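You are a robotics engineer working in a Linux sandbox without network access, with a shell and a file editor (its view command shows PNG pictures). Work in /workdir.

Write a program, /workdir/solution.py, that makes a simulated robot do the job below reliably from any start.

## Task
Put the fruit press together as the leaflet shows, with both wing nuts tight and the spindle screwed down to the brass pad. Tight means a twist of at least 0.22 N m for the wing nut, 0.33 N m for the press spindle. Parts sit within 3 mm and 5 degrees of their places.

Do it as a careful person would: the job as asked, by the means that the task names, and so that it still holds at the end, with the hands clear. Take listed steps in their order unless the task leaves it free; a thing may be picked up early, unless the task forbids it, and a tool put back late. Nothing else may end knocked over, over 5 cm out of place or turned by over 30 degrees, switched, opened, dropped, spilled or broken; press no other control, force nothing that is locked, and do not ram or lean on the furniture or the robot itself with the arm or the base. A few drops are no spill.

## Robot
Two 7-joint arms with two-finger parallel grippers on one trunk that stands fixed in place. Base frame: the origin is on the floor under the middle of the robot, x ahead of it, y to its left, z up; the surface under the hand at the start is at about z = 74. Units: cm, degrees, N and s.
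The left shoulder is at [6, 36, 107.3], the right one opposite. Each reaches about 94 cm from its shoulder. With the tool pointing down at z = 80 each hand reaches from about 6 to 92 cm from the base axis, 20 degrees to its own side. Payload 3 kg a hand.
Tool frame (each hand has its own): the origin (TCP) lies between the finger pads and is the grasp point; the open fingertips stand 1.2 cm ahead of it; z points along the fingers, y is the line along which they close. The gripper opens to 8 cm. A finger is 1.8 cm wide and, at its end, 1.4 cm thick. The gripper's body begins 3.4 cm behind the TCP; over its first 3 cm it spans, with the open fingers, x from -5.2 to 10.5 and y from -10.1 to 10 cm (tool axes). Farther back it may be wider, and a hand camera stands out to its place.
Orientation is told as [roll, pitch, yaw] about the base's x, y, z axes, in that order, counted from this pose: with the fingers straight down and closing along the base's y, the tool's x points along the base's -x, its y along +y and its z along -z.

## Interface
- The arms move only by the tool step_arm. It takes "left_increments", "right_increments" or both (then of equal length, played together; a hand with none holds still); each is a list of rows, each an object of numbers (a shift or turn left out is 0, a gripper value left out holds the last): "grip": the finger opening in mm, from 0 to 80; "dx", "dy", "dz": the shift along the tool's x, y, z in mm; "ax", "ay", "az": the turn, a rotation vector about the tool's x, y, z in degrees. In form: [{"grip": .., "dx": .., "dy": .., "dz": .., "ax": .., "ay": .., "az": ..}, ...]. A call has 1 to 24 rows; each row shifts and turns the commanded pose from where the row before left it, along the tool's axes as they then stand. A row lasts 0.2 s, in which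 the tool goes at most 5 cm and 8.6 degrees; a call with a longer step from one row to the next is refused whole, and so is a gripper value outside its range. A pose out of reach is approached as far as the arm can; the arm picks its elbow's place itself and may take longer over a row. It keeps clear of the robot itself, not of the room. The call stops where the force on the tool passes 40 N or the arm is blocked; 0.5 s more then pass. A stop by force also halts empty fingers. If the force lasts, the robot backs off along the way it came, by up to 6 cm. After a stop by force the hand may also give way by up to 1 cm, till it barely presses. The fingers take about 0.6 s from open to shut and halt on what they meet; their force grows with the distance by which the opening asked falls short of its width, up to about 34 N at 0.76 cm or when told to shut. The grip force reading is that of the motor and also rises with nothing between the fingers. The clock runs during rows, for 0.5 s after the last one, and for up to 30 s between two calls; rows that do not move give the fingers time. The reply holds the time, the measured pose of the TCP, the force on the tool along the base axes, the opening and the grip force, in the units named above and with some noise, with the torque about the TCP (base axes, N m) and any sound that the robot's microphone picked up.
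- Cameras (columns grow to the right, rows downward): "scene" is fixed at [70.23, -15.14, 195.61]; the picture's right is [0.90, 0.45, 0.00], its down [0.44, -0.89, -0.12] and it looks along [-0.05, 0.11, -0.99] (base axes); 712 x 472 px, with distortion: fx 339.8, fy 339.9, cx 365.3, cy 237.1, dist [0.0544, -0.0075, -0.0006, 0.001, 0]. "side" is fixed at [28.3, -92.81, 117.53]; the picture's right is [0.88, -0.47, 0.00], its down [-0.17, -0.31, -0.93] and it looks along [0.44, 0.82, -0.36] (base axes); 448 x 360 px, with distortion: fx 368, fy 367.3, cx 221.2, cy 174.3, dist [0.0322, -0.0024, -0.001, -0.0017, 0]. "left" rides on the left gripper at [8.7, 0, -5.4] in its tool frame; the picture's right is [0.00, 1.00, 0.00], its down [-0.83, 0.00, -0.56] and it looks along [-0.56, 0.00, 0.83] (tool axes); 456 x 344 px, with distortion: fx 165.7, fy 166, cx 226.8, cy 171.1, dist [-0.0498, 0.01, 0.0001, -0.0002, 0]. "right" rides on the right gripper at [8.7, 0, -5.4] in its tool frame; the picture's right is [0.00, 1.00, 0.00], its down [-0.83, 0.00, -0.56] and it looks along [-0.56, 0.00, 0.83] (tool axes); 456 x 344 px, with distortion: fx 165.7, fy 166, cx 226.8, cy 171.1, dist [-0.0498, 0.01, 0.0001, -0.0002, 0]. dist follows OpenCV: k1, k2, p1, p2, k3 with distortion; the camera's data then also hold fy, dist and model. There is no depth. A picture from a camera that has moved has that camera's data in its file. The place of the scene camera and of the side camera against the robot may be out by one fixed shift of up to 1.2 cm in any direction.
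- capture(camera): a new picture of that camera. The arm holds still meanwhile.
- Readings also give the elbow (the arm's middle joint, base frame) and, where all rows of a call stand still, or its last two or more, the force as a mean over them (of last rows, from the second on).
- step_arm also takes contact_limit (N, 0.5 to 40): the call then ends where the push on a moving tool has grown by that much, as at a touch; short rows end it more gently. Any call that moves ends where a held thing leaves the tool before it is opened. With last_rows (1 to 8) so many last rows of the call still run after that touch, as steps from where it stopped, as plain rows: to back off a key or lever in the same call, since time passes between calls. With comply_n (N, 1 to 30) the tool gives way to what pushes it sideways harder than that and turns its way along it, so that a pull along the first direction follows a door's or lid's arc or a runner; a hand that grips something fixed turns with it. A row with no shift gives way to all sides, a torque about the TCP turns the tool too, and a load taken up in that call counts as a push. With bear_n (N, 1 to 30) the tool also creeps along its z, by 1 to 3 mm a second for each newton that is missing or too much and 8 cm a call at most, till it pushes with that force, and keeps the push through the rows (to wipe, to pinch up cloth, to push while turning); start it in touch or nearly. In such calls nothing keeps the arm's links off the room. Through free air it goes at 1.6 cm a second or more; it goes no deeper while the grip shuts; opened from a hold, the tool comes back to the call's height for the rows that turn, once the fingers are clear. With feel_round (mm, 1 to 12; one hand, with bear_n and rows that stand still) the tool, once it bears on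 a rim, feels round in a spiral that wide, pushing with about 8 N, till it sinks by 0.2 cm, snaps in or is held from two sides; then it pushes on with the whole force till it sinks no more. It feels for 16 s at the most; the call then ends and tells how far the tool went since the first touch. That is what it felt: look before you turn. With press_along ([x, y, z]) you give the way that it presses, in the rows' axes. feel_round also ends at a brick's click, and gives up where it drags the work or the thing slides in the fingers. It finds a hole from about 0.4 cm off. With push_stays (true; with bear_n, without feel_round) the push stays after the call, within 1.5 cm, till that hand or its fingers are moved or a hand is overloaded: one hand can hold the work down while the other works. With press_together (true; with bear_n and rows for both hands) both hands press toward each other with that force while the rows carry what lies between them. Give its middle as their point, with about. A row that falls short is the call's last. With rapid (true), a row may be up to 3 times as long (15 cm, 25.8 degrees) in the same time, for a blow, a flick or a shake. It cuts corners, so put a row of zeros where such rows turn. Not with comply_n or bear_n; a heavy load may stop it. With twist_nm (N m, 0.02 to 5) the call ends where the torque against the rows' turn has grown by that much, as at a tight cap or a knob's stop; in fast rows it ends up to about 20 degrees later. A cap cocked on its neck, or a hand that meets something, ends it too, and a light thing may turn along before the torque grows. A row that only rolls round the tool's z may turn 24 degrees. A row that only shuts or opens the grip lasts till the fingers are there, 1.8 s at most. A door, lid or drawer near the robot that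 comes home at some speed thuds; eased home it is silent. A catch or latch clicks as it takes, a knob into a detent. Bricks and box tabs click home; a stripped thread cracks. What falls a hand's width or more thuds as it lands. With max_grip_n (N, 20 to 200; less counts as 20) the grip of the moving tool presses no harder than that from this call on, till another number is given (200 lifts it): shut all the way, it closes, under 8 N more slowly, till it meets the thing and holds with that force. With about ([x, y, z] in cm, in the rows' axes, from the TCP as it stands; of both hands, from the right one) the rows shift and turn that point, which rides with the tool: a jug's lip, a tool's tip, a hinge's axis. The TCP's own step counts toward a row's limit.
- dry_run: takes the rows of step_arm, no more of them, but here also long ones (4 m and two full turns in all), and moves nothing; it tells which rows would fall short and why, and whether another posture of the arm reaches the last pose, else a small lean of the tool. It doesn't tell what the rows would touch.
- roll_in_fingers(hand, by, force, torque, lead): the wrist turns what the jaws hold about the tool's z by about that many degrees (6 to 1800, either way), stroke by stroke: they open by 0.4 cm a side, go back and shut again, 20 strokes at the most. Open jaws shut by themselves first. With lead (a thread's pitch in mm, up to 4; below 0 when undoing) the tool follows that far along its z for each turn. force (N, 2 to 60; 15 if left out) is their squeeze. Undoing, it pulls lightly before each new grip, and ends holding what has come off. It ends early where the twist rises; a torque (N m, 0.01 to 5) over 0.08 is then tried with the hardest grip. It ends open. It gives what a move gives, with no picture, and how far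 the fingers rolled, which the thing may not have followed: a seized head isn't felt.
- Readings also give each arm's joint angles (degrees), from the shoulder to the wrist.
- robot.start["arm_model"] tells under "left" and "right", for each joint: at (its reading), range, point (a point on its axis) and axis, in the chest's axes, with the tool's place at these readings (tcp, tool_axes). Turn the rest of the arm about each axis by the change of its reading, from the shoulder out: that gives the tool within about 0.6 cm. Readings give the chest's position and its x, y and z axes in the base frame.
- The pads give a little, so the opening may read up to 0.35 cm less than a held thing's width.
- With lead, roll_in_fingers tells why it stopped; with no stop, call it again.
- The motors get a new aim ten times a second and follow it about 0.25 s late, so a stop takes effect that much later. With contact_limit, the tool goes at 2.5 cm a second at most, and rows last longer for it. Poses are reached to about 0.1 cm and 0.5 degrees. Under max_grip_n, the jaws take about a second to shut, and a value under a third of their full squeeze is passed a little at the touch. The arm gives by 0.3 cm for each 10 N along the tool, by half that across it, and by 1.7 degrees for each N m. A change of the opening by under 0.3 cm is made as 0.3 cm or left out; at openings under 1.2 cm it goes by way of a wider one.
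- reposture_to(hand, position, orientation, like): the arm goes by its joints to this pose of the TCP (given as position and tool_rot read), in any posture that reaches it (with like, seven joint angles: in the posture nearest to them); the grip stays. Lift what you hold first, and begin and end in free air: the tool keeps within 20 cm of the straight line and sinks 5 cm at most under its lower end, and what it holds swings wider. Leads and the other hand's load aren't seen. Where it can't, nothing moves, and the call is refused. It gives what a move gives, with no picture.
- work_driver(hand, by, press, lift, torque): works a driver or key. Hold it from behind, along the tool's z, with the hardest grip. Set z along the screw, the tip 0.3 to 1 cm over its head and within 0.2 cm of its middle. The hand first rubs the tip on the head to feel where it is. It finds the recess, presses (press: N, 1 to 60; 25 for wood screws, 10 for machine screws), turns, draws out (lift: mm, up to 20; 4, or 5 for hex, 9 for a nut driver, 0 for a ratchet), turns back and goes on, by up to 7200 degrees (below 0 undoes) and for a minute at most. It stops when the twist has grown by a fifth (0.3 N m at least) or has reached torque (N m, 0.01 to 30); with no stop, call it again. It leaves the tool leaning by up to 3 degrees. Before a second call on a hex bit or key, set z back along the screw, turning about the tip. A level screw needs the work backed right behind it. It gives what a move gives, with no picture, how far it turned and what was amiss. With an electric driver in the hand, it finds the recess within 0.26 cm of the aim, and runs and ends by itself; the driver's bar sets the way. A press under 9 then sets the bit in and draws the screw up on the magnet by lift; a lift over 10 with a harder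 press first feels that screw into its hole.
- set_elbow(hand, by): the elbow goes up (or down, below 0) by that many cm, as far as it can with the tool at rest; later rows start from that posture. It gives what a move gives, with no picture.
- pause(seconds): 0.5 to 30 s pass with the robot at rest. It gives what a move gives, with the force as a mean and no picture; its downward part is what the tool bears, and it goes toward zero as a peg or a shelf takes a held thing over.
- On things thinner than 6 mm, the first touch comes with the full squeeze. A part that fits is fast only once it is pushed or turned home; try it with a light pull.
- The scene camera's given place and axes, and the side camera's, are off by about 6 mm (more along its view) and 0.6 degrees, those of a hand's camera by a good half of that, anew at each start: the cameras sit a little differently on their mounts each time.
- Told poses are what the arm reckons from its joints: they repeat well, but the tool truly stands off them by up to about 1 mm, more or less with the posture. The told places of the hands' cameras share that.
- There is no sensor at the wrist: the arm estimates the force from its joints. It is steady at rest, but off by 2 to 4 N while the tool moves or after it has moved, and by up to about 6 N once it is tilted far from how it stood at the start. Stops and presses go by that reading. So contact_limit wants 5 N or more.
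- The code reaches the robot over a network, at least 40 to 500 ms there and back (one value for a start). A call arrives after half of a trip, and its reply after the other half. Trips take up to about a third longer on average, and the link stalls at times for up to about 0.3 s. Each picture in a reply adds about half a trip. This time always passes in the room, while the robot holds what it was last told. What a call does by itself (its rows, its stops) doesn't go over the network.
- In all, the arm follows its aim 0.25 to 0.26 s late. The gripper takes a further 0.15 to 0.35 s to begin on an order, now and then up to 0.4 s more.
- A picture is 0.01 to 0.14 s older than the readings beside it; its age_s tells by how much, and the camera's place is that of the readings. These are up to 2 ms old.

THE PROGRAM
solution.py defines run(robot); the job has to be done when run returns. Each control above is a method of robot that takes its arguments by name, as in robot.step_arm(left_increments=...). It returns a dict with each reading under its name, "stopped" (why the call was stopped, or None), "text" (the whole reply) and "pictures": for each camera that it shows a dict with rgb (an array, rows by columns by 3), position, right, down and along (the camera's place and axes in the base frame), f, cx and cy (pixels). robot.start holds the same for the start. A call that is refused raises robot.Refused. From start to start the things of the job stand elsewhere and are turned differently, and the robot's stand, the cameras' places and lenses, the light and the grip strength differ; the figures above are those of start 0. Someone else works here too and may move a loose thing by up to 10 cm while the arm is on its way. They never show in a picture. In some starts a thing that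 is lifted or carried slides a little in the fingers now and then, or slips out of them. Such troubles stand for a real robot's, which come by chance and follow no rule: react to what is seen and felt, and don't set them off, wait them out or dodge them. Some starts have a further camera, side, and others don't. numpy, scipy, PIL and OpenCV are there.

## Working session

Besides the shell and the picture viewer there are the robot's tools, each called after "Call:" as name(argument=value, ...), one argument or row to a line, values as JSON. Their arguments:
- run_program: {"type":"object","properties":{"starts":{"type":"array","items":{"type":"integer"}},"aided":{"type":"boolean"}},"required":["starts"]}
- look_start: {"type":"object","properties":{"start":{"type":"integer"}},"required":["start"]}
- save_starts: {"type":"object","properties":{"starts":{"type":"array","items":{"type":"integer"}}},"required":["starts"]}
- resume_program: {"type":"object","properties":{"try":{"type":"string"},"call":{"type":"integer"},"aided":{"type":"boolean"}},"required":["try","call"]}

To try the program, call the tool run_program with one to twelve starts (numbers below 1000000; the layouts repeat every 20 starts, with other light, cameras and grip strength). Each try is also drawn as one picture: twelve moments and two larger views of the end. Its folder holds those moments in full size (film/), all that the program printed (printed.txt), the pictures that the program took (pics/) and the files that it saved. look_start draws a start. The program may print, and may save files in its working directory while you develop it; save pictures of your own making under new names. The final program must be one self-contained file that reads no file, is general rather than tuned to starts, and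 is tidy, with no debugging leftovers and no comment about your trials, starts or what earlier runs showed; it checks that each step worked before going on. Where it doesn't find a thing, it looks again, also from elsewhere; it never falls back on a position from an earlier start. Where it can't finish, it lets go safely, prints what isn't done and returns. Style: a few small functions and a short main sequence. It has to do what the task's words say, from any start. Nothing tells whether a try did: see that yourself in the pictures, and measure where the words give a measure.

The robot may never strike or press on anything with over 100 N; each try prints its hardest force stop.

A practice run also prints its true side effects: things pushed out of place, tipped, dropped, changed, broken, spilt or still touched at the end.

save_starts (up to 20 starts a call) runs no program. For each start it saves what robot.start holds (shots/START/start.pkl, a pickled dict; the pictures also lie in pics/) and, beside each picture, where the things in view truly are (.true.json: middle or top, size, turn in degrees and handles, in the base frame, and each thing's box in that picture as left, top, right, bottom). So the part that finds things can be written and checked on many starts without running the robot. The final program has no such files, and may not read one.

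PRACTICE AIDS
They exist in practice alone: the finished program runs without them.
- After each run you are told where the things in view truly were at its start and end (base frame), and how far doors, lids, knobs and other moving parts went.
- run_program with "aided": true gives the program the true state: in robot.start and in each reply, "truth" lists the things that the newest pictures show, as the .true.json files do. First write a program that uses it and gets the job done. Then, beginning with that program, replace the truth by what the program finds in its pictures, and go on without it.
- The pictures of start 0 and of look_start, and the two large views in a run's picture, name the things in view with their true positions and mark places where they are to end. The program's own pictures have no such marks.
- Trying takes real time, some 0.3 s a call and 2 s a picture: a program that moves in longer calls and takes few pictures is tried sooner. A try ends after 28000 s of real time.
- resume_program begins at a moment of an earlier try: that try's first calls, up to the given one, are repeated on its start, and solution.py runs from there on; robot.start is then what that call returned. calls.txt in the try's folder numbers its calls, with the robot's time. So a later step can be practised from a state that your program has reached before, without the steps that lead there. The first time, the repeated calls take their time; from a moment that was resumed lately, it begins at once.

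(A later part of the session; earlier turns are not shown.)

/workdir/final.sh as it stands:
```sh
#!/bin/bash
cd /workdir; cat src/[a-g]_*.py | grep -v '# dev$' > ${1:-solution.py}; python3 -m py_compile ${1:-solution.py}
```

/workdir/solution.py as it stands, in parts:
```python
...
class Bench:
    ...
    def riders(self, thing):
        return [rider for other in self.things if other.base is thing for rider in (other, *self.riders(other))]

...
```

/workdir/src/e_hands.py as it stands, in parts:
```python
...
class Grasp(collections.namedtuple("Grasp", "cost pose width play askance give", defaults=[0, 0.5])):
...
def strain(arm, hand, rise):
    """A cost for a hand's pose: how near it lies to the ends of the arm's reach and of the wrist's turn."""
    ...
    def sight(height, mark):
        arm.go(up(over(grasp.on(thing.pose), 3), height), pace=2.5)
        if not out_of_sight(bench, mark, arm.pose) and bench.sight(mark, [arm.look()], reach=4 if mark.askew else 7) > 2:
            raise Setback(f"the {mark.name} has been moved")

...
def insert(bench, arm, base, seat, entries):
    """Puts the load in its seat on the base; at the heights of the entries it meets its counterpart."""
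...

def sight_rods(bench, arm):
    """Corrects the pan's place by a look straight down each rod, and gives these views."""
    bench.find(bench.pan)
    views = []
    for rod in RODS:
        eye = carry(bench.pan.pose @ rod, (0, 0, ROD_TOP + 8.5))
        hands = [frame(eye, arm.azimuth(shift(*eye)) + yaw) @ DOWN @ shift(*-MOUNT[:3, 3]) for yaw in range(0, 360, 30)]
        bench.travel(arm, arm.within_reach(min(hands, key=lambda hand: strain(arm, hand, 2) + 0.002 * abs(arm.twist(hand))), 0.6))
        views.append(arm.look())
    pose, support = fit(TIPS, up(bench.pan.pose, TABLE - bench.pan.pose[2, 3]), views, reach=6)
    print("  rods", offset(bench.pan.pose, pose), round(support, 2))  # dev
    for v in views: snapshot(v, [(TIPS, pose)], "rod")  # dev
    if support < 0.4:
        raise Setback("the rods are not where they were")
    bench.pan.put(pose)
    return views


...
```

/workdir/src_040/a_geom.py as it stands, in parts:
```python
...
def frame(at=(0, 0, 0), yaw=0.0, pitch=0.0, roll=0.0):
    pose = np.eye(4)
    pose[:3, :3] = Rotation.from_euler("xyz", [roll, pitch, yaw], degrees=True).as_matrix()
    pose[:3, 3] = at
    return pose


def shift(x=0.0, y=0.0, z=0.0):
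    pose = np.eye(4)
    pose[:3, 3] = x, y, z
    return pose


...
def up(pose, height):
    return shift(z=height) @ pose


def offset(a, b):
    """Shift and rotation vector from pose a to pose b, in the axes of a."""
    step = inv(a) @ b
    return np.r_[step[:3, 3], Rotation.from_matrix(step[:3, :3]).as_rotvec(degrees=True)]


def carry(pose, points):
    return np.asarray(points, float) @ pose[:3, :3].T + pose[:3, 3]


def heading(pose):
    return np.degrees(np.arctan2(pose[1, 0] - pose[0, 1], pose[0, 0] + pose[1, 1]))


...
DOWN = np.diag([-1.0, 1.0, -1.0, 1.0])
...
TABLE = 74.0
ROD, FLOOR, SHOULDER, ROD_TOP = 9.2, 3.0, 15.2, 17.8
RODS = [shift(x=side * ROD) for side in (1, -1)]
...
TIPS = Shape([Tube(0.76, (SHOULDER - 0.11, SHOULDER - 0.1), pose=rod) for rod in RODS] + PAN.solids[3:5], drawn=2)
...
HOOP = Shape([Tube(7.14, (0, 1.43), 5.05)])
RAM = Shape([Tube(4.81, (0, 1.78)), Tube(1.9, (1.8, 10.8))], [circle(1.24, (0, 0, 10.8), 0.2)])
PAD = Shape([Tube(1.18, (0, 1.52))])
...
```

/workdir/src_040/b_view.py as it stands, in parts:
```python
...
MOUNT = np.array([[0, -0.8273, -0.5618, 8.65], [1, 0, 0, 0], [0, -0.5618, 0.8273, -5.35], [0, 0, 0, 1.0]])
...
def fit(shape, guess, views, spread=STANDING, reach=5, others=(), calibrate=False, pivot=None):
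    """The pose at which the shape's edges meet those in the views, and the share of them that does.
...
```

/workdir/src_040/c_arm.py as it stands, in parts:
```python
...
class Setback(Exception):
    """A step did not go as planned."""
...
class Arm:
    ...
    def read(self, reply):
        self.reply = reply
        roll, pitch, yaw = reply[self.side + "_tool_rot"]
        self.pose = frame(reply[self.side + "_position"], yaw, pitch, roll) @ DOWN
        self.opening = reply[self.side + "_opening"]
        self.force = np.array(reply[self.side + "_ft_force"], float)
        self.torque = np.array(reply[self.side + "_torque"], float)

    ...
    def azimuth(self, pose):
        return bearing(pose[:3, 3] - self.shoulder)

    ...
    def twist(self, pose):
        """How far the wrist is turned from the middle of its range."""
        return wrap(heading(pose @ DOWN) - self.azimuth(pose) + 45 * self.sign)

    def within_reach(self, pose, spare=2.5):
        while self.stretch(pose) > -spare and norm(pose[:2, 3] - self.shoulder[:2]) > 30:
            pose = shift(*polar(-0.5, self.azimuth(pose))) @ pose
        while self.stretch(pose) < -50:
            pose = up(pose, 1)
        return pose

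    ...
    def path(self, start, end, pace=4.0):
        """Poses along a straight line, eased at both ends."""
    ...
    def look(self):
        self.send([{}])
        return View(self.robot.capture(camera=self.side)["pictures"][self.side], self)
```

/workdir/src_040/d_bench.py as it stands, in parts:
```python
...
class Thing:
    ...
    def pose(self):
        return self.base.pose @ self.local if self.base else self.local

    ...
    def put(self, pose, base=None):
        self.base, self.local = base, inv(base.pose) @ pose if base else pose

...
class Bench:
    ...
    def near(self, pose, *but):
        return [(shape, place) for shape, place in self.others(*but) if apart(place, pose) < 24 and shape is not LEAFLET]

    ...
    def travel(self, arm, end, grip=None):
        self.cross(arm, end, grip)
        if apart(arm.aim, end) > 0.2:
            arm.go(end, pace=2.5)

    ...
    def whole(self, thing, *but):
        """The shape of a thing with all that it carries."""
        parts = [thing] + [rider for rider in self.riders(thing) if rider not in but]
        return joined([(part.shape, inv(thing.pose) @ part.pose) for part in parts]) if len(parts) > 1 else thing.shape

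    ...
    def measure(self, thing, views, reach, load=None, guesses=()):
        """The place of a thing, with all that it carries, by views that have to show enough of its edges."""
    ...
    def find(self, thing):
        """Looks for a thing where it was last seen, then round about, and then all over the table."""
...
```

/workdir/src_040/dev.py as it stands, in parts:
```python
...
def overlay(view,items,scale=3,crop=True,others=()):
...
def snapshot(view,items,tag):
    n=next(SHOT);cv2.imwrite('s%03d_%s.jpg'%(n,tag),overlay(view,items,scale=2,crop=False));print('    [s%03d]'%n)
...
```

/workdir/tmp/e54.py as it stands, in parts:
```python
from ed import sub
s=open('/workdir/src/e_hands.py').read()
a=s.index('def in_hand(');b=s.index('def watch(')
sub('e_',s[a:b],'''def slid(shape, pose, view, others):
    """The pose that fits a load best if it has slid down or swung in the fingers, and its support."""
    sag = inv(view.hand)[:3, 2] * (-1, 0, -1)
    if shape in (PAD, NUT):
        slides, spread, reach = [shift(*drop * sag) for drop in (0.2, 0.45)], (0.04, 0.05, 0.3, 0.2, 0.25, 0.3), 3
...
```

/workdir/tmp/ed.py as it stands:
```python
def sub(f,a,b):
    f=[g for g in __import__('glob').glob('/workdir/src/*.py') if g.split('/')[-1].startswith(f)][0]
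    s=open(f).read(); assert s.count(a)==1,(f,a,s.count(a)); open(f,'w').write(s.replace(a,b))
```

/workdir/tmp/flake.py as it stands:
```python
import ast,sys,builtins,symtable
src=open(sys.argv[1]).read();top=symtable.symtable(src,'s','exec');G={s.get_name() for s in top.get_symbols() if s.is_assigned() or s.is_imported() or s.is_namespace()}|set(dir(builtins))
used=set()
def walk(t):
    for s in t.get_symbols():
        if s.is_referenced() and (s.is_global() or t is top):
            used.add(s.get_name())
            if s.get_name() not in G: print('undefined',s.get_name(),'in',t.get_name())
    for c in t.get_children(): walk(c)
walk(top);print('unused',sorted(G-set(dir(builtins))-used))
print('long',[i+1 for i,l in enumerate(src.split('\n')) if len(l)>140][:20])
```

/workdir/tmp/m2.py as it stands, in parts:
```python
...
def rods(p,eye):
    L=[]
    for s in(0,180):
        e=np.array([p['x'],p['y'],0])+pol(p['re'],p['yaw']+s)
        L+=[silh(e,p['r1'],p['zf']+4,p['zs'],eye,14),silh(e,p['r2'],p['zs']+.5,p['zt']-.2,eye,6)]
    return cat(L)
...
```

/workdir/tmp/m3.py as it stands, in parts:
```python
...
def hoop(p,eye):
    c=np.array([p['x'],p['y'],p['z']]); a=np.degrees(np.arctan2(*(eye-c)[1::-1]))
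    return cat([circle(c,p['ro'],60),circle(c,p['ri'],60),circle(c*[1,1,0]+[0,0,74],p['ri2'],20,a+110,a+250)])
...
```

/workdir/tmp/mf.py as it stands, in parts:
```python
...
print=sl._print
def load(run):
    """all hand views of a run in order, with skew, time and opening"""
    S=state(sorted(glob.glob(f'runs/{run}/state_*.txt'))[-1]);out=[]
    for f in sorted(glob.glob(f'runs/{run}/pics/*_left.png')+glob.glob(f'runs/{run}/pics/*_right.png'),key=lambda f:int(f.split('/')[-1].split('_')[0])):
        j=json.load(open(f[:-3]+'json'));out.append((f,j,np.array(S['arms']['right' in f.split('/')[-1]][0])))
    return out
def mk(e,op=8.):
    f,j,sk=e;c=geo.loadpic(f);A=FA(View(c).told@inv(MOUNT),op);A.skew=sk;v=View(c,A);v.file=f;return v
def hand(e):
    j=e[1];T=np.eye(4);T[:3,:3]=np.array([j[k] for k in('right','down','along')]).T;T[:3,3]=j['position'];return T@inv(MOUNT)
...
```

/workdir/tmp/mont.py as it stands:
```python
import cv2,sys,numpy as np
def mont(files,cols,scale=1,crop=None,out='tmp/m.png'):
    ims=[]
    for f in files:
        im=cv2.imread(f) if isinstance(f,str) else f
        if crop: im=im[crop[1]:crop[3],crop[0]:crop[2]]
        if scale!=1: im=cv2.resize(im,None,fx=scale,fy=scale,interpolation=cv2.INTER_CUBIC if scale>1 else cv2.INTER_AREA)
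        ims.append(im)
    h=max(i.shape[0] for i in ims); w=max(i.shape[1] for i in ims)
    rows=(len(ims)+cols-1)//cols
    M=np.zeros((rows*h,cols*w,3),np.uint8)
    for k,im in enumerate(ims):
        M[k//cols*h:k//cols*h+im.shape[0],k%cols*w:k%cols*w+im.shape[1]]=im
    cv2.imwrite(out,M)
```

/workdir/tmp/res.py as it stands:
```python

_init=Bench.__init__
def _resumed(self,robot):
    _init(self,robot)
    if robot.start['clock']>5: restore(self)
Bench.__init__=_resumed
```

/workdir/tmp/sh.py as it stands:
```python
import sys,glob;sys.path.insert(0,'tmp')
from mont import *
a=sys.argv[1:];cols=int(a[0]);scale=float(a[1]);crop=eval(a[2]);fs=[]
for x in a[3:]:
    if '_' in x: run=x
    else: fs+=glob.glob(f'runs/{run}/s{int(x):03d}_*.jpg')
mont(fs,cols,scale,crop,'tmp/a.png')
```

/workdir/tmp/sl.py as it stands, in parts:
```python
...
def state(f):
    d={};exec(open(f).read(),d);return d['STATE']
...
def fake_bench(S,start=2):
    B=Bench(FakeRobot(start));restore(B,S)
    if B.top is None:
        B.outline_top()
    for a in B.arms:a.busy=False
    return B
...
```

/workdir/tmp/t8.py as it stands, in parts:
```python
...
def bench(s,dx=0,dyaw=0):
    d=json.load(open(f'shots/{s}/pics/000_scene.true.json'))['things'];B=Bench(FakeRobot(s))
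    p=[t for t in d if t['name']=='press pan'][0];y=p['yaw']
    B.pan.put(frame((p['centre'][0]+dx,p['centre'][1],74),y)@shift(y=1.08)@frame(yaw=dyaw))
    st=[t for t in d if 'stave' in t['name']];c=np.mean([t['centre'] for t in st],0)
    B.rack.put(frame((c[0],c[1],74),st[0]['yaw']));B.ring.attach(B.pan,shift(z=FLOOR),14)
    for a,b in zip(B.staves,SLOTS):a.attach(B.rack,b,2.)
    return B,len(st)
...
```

```bash
cd /workdir && cat > tmp/t76.py <<'E'
from mf import *
S=state('runs/039_start208/state_07868.txt');B=fake_bench(S)
fs=sorted(glob.glob('runs/041_start208/pics/*_right.png'),key=lambda f:int(f.split('/')[-1].split('_')[0]))
E=[(f,json.load(open(f[:-3]+'json')),B.right.skew) for f in fs]
E=[e for e in E if abs(e[1]['position'][2]-100.3)<.3]
print([ (e[0][-14:],e[1]['position']) for e in E])
ims=[]
for k in range(0,6,2):
    V=[mk(e,5.0 if k else 3.6) for e in E[k:k+2]]
    pan,s=fit(TIPS,up(B.pan.pose,TABLE-B.pan.pose[2,3]),V,reach=6)
    oth=B.near(B.ram.pose,B.ram,B.pad)
    for nm,sh,g in (('ram',B.whole(B.ram),B.ram.pose),('ramonly',RAM,B.ram.pose),('pad',PAD,B.pad.pose),('hoop',HOOP,B.hoop.pose)):
        o=B.near(g,B.hoop) if nm=='hoop' else oth
        print(k,nm,*[np.r_[(p-pan)[:2,3],p[2,3]-g[2,3],s] for W,z in ((V,.04),(V[:1],.01),(V[1:],.01),(V,.5)) for p,s in [fit(sh,g,W,(1.5,1.5,z,0,0,0),5,o)]])
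    p,_=fit(B.whole(B.ram),B.ram.pose,V,(1.5,1.5,.04,0,0,0),5,oth)
    if k==4: ims=[overlay(v,[(B.whole(B.ram),p),(TIPS,pan)],scale=2,crop=False,others=oth[1:]) for v in V]
cv2.imwrite('tmp/a.png',cv2.resize(np.hstack(ims),None,fx=.8,fy=.8,interpolation=cv2.INTER_AREA))
E
python3 tmp/t76.py
```

```text
[('/609_right.png', [61.74, -14.05, 100.19]), ('/613_right.png', [61.77, 4.32, 100.16]), ('/625_right.png', [61.83, -14.07, 100.19]), ('/629_right.png', [61.67, 4.37, 100.14]), ('/642_right.png', [61.78, -14.09, 100.18]), ('/646_right.png', [61.7, 4.31, 100.21]), ('/662_right.png', [61.83, -13.52, 100.01]), ('/674_right.png', [61.78, -13.51, 100.55])]
0 ram [ 0.03 -0.15 -0.02  0.91] [ 0.03 -0.16 -0.    0.92] [ 0.1  -0.04  0.    0.  ] [ 0.04 -0.09 -0.11  0.93]
0 ramonly [ 0.03 -0.15 -0.02  0.84] [ 0.03 -0.16 -0.    0.85] [ 0.1  -0.04  0.    0.  ] [ 0.04 -0.09 -0.11  0.85]
0 pad [0.07 0.23 0.   0.68] [0.07 0.23 0.   0.68] [ 0.1  -0.04  0.    0.  ] [ 0.08  0.37 -0.29  0.65]
0 hoop [-0.01  0.08  0.01  0.89] [-0.01  0.08  0.    0.96] [ 0.04  0.15 -0.    0.81] [-0.01  0.08  0.01  0.89]
2 ram [ 0.23 -0.05 -0.01  0.92] [ 0.23 -0.05 -0.    0.92] [ 0.11 -0.03  0.    0.  ] [ 0.23 -0.02 -0.05  0.93]
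2 ramonly [ 0.23 -0.05 -0.01  0.86] [ 0.23 -0.06 -0.    0.86] [ 0.11 -0.03  0.    0.  ] [ 0.23 -0.02 -0.07  0.87]
2 pad [0.27 0.35 0.   0.56] [0.27 0.35 0.   0.53] [ 0.11 -0.03  0.    0.  ] [ 0.26  0.54 -0.57  0.62]
2 hoop [0.02 0.06 0.   0.88] [0.02 0.06 0.   0.96] [ 0.05  0.18 -0.    0.92] [0.02 0.06 0.   0.88]
4 ram [ 0.06  0.01 -0.02  0.85] [ 0.05 -0.   -0.    0.88] [ 0.09 -0.02  0.    0.  ] [ 0.06  0.08 -0.13  0.86]
4 ramonly [ 0.05  0.01 -0.02  0.81] [ 0.05 -0.   -0.    0.82] [ 0.09 -0.02  0.    0.  ] [ 0.06  0.09 -0.15  0.81]
4 pad [ 0.1   0.39 -0.    0.59] [ 0.1   0.39 -0.    0.59] [ 0.09 -0.02  0.    0.  ] [ 0.1   0.69 -0.61  0.65]
4 hoop [ 0.05  0.05 -0.02  0.88] [ 0.04  0.04 -0.01  0.95] [ 0.05  0.18 -0.    0.85] [ 0.05  0.05 -0.02  0.89]
```

View /workdir/tmp/a.png

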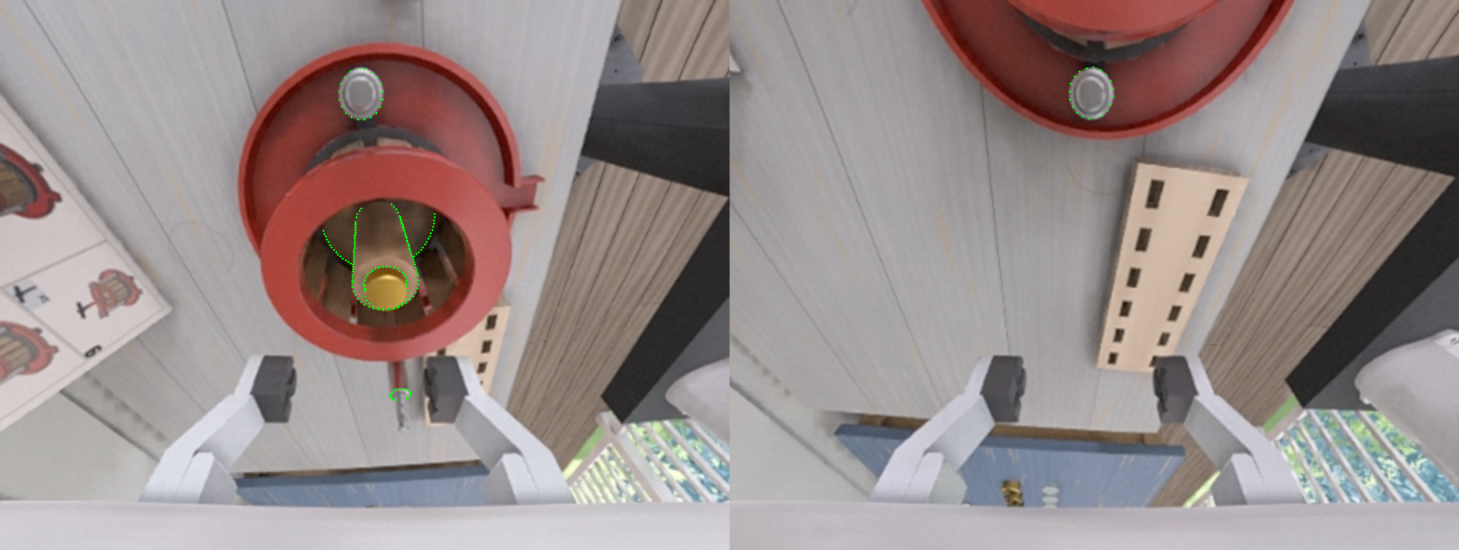

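```bash
cd /workdir && python3 - <<'E'
import sys;sys.path.insert(0,'tmp')
from ed import sub
s=open('src/e_hands.py').read()
i=s.index('def sight_rods')
s=s[:i]+'''def look_down(bench, arm, place):
    """A picture from straight above a place in the pan."""
    eye = carry(place, (0, 0, ROD_TOP + 8.5))
    hands = [frame(eye, arm.azimuth(shift(*eye)) + yaw) @ DOWN @ shift(*-MOUNT[:3, 3]) for yaw in range(0, 360, 30)]
    bench.travel(arm, arm.within_reach(min(hands, key=lambda hand: strain(arm, hand, 2) + 0.002 * abs(arm.twist(hand))), 0.6))
    return arm.look()


def sight_rods(bench, arm):
    """Corrects the pan's place by a look straight down each rod."""
    bench.find(bench.pan)
    views = [look_down(bench, arm, bench.pan.pose @ rod) for rod in RODS]
    pose, support = fit(TIPS, up(bench.pan.pose, TABLE - bench.pan.pose[2, 3]), views, reach=6)
    print("  rods", offset(bench.pan.pose, pose), round(support, 2))  # dev
    for v in views: snapshot(v, [(TIPS, pose)], "rod")  # dev
    if support < 0.4:
        raise Setback("the rods are not where they were")
    bench.pan.put(pose)
    bench.rod_views = views  # dev


def off_centre(bench, arm, thing):
    """How far a thing in the pan is from the middle between the rods."""
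    sight_rods(bench, arm)
    bench.sight(thing, [look_down(bench, arm, bench.pan.pose)])
    print("  centre", thing.name, (bench.pan.pose - thing.pose)[:2, 3])  # dev
    return (bench.pan.pose - thing.pose)[:2, 3]
'''
open('src/e_hands.py','w').write(s)
E
cat > tmp/bias.py <<'E'

def probe(bench):
    arm=bench.right
    sight_rods(bench,arm);v=look_down(bench,arm,bench.pan.pose)
    for th in (bench.ring,bench.hoop,bench.ram):
        for nm,W in (('rods',bench.rod_views),('centre',[v])):
            p=bench.measure(th,W,5);print('PROBE',th.name,nm,(p-bench.pan.pose)[:2,3],hand_yaw(W))
        snapshot(v,[(bench.whole(th),p)],'probe')
def hand_yaw(W): return [round(heading(v.hand@DOWN)) for v in W]
_off=off_centre
BIAS=[np.array([.25,.2])]
def off_centre(bench,arm,thing):
    m=_off(bench,arm,thing)
    return m+BIAS.pop() if BIAS and thing is bench.ram else m
PLAN=[probe,centre_ram,probe]
def steps(bench):
    if PLAN: yield 'x',PLAN.pop(0)
E
./build.sh runs/039_start208/state_07868.txt tmp/res.py tmp/bias.py
```

```text
(no output)
```

Call:
resume_program(
  try="runs/039_start208",
  call=554,
)

```text
start 208: the program ran to its end; ended at 872 s after 73 calls; force stops 0; side effects: none; picture: runs/042_start208/film.png
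truly, at the start (base frame, cm): press pan middle [60.5, -4.8, 82.9], turned -90.0 degrees; socket ring middle [71.8, 19.3, 75.0], turned -172.0 degrees; oak stave middle [49.7, 34.5, 79.6], turned -91.0 degrees; oak stave middle [49.6, 29.9, 79.6], turned -91.0 degrees; oak stave middle [49.5, 25.3, 79.6], turned -91.0 degrees; oak stave middle [49.5, 20.7, 79.6], turned -91.0 degrees; oak stave middle [49.4, 16.1, 79.6], turned -91.0 degrees; oak stave middle [49.3, 11.5, 79.6], turned -91.0 degrees; oak stave middle [55.7, 34.4, 79.6], turned -91.0 degrees; oak stave middle [55.6, 29.8, 79.6], turned -91.0 degrees; oak stave middle [55.5, 25.2, 79.6], turned -91.0 degrees; oak stave middle [55.5, 20.6, 79.6], turned -91.0 degrees; oak stave middle [55.4, 16.0, 79.6], turned -91.0 degrees; oak stave middle [55.3, 11.4, 79.6], turned -91.0 degrees; top hoop middle [78.2, -37.3, 74.7], turned 1.0 degrees; beech ram middle [78.1, -54.8, 79.4], turned -71.0 degrees
truly, at the end (base frame, cm): press pan middle [60.5, -4.8, 82.9], turned -90.0 degrees; socket ring middle [61.6, -4.7, 78.0], turned 90.0 degrees; oak stave middle [57.4, -0.4, 82.4], turned 45.0 degrees; oak stave middle [60.1, 1.1, 82.4], turned 16.0 degrees; oak stave middle [63.2, 1.1, 82.4], turned -15.0 degrees; oak stave middle [65.9, -0.4, 82.4], turned -45.0 degrees; oak stave middle [67.4, -3.1, 82.4], turned -75.0 degrees; oak stave middle [67.4, -6.2, 82.4], turned -105.0 degrees; oak stave middle [55.8, -3.1, 82.4], turned -105.0 degrees; oak stave middle [55.8, -6.2, 82.4], turned -75.0 degrees; oak stave middle [57.4, -8.9, 82.4], turned -44.0 degrees; oak stave middle [60.1, -10.5, 82.4], turned -15.0 degrees; oak stave middle [63.2, -10.4, 82.4], turned 15.0 degrees; top hoop middle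 [61.7, -4.6, 86.9], turned 31.0 degrees; beech ram middle [61.6, -4.8, 82.4], turned -54.0 degrees; brass thrust pad middle [61.6, -4.8, 87.9], turned 25.0 degrees
The press is together.
```

```bash
cd /workdir; grep -E "PROBE|centre|sight|rods|choose|Setback|\[s0" runs/042_start208/log.txt | cut -c1-150; python3 tmp/sh.py 2 0.8 "(200,0,700,400)" 042_start208 2 4
```

```text
  rods [-0. -0.  0.  0.  0.  0.] 0.91
    [s000]
    [s001]
  sight ring [ 0.06 -0.01  0.01  0.    0.    0.04] 0.68
PROBE ring rods [-0.04  0.06] [81, 96]
  sight ring [0.05 0.01 0.03 0.   0.   0.02] 0.66
PROBE ring centre [-0.02  0.08] [90]
    [s002]
  sight hoop [-0.01 -0.05  0.01  0.    0.   -0.  ] 0.88
PROBE hoop rods [-0.02  0.08] [81, 96]
  sight hoop [ 0.04 -0.02  0.01  0.    0.   -0.  ] 0.95
PROBE hoop centre [0.01 0.13] [90]
    [s003]
  sight ram [-0.08 -0.08 -0.03  0.    0.    0.  ] 0.9
PROBE ram rods [ 0.03 -0.13] [81, 96]
  sight ram [-0.03 -0.02 -0.05  0.    0.    0.  ] 0.56
PROBE ram centre [ 0.06 -0.06] [90]
    [s004]
##### centre_ram
  rods [ 0.01 -0.02  0.    0.    0.    0.11] 0.96
    [s005]
    [s006]
  sight ram [ 0.   -0.03 -0.05  0.    0.   -0.  ] 0.57
  centre ram [-0.1   0.06]
choose ram 0.85 [61.8  -4.89 87.3   0.    0.   45.34] [61.95 -4.63 87.3   0.    0.   45.34]
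  rods [-0.01  0.01  0.01  0.    0.   -0.03] 0.94
    [s007]
    [s008]
  sight ram [-0.01 -0.13  0.    0.    0.    0.  ] 0.71
  centre ram [-0.28 -0.07]
choose ram 0.83 [61.99 -4.76 87.31  0.    0.   45.31] [61.72 -4.83 87.31  0.    0.   45.31]
  rods [-0.    0.02 -0.01  0.    0.   -0.12] 0.92
    [s009]
    [s010]
  sight ram [-0.06 -0.08  0.01  0.    0.   -0.  ] 0.55
  centre ram [0.04 0.09]
  rods [ 0.01 -0.01  0.01  0.    0.    0.09] 0.98
    [s011]
    [s012]
  sight ring [0.07 0.04 0.   0.   0.   0.09] 0.7
PROBE ring rods [0.01 0.06] [81, 96]
  sight ring [ 0.04  0.05  0.03  0.    0.   -0.04] 0.71
PROBE ring centre [0.02 0.09] [89]
    [s013]
  sight hoop [ 0.02 -0.09  0.    0.    0.    0.  ] 0.87
PROBE hoop rods [0.03 0.06] [81, 96]
  sight hoop [ 0.06 -0.04  0.02  0.    0.    0.  ] 0.96
PROBE hoop centre [0.04 0.12] [89]
    [s014]
  sight ram [-0.   -0.06  0.03  0.    0.    0.  ] 0.82
PROBE ram rods [-0.02 -0.15] [81, 96]
  sight ram [ 0.03  0.01 -0.01  0.    0.    0.  ] 0.56
PROBE ram centre [-0.01 -0.08] [89]
    [s015]
```

View /workdir/tmp/a.png

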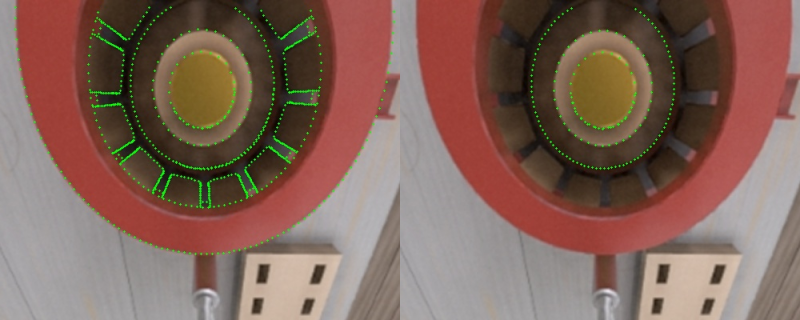

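```bash
cd /workdir && python3 - <<'E'
import sys;sys.path.insert(0,'tmp')
from ed import sub
sub('e_','''    bench.rod_views = views  # dev
''','''    return views
''')
sub('e_','by a look straight down each rod."""','by a look straight down each rod, and gives these views."""')
sub('e_','''    sight_rods(bench, arm)
    bench.sight(thing, [look_down(bench, arm, bench.pan.pose)])
''','''    views = sight_rods(bench, arm)
    bench.sight(thing, [*views, look_down(bench, arm, bench.pan.pose)])
''')
E
cat > tmp/t77.py <<'E'
from mf import *
S=state('runs/039_start208/state_07868.txt');B=fake_bench(S)
fs=sorted(glob.glob('runs/042_start208/pics/*_right.png'),key=lambda f:int(f.split('/')[-1].split('_')[0]))
E=[(f,json.load(open(f[:-3]+'json')),B.right.skew) for f in fs]
E=[e for e in E if abs(e[1]['position'][2]-100.3)<.3]
for k in range(0,len(E),3):
    V=[mk(e,5.0 if k>5 else 3.6) for e in E[k:k+3]]
    pan,s=fit(TIPS,up(B.pan.pose,TABLE-B.pan.pose[2,3]),V[:2],reach=6)
    for th in (B.ring,B.ram):
        oth=B.near(th.pose,th,*B.riders(th))
        print(k,th.name,*[np.r_[(p-pan)[:2,3],p[2,3]-th.height,s] for W in (V[:2],V[2:],V) for p,s in [fit(B.whole(th),up(th.pose,th.height-th.pose[2,3]),W,(1.5,1.5,.04,0,0,0),5,oth)]])
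E
python3 tmp/t77.py; rm -rf src_041; cp -r src src_041; ./final.sh; python3 tmp/flake.py solution.py
```

```text
0 ring [-0.04  0.06  0.04  0.68] [-0.02  0.07  0.07  0.66] [-0.03  0.07  0.05  0.65]
0 ram [ 0.03 -0.13 -0.03  0.9 ] [ 0.06 -0.06 -0.05  0.56] [ 0.04 -0.08 -0.09  0.75]
3 ring [-0.02  0.05  0.03  0.67] [0.02 0.09 0.07 0.67] [-0.    0.08  0.03  0.64]
3 ram [ 0.05 -0.15 -0.02  0.96] [ 0.09 -0.06 -0.05  0.56] [ 0.06 -0.1  -0.08  0.74]
6 ring [0.02 0.08 0.04 0.61] [0.02 0.07 0.08 0.68] [0.02 0.07 0.06 0.65]
6 ram [ 0.22  0.01 -0.01  0.9 ] [ 0.28  0.07 -0.04  0.71] [ 0.25  0.07 -0.09  0.78]
9 ring [-0.01  0.07  0.04  0.6 ] [-0.01  0.06  0.08  0.67] [-0.01  0.06  0.06  0.64]
9 ram [-0.04 -0.14 -0.02  0.86] [-0.04 -0.09 -0.05  0.56] [-0.04 -0.1  -0.07  0.72]
12 ring [0.01 0.05 0.04 0.58] [0.01 0.08 0.07 0.69] [0.01 0.07 0.04 0.63]
12 ram [-0.02 -0.15 -0.01  0.82] [-0.01 -0.08 -0.05  0.57] [-0.02 -0.09 -0.09  0.71]
unused ['ROD', 'WING', 'radii', 'run', 'x']
long []
```

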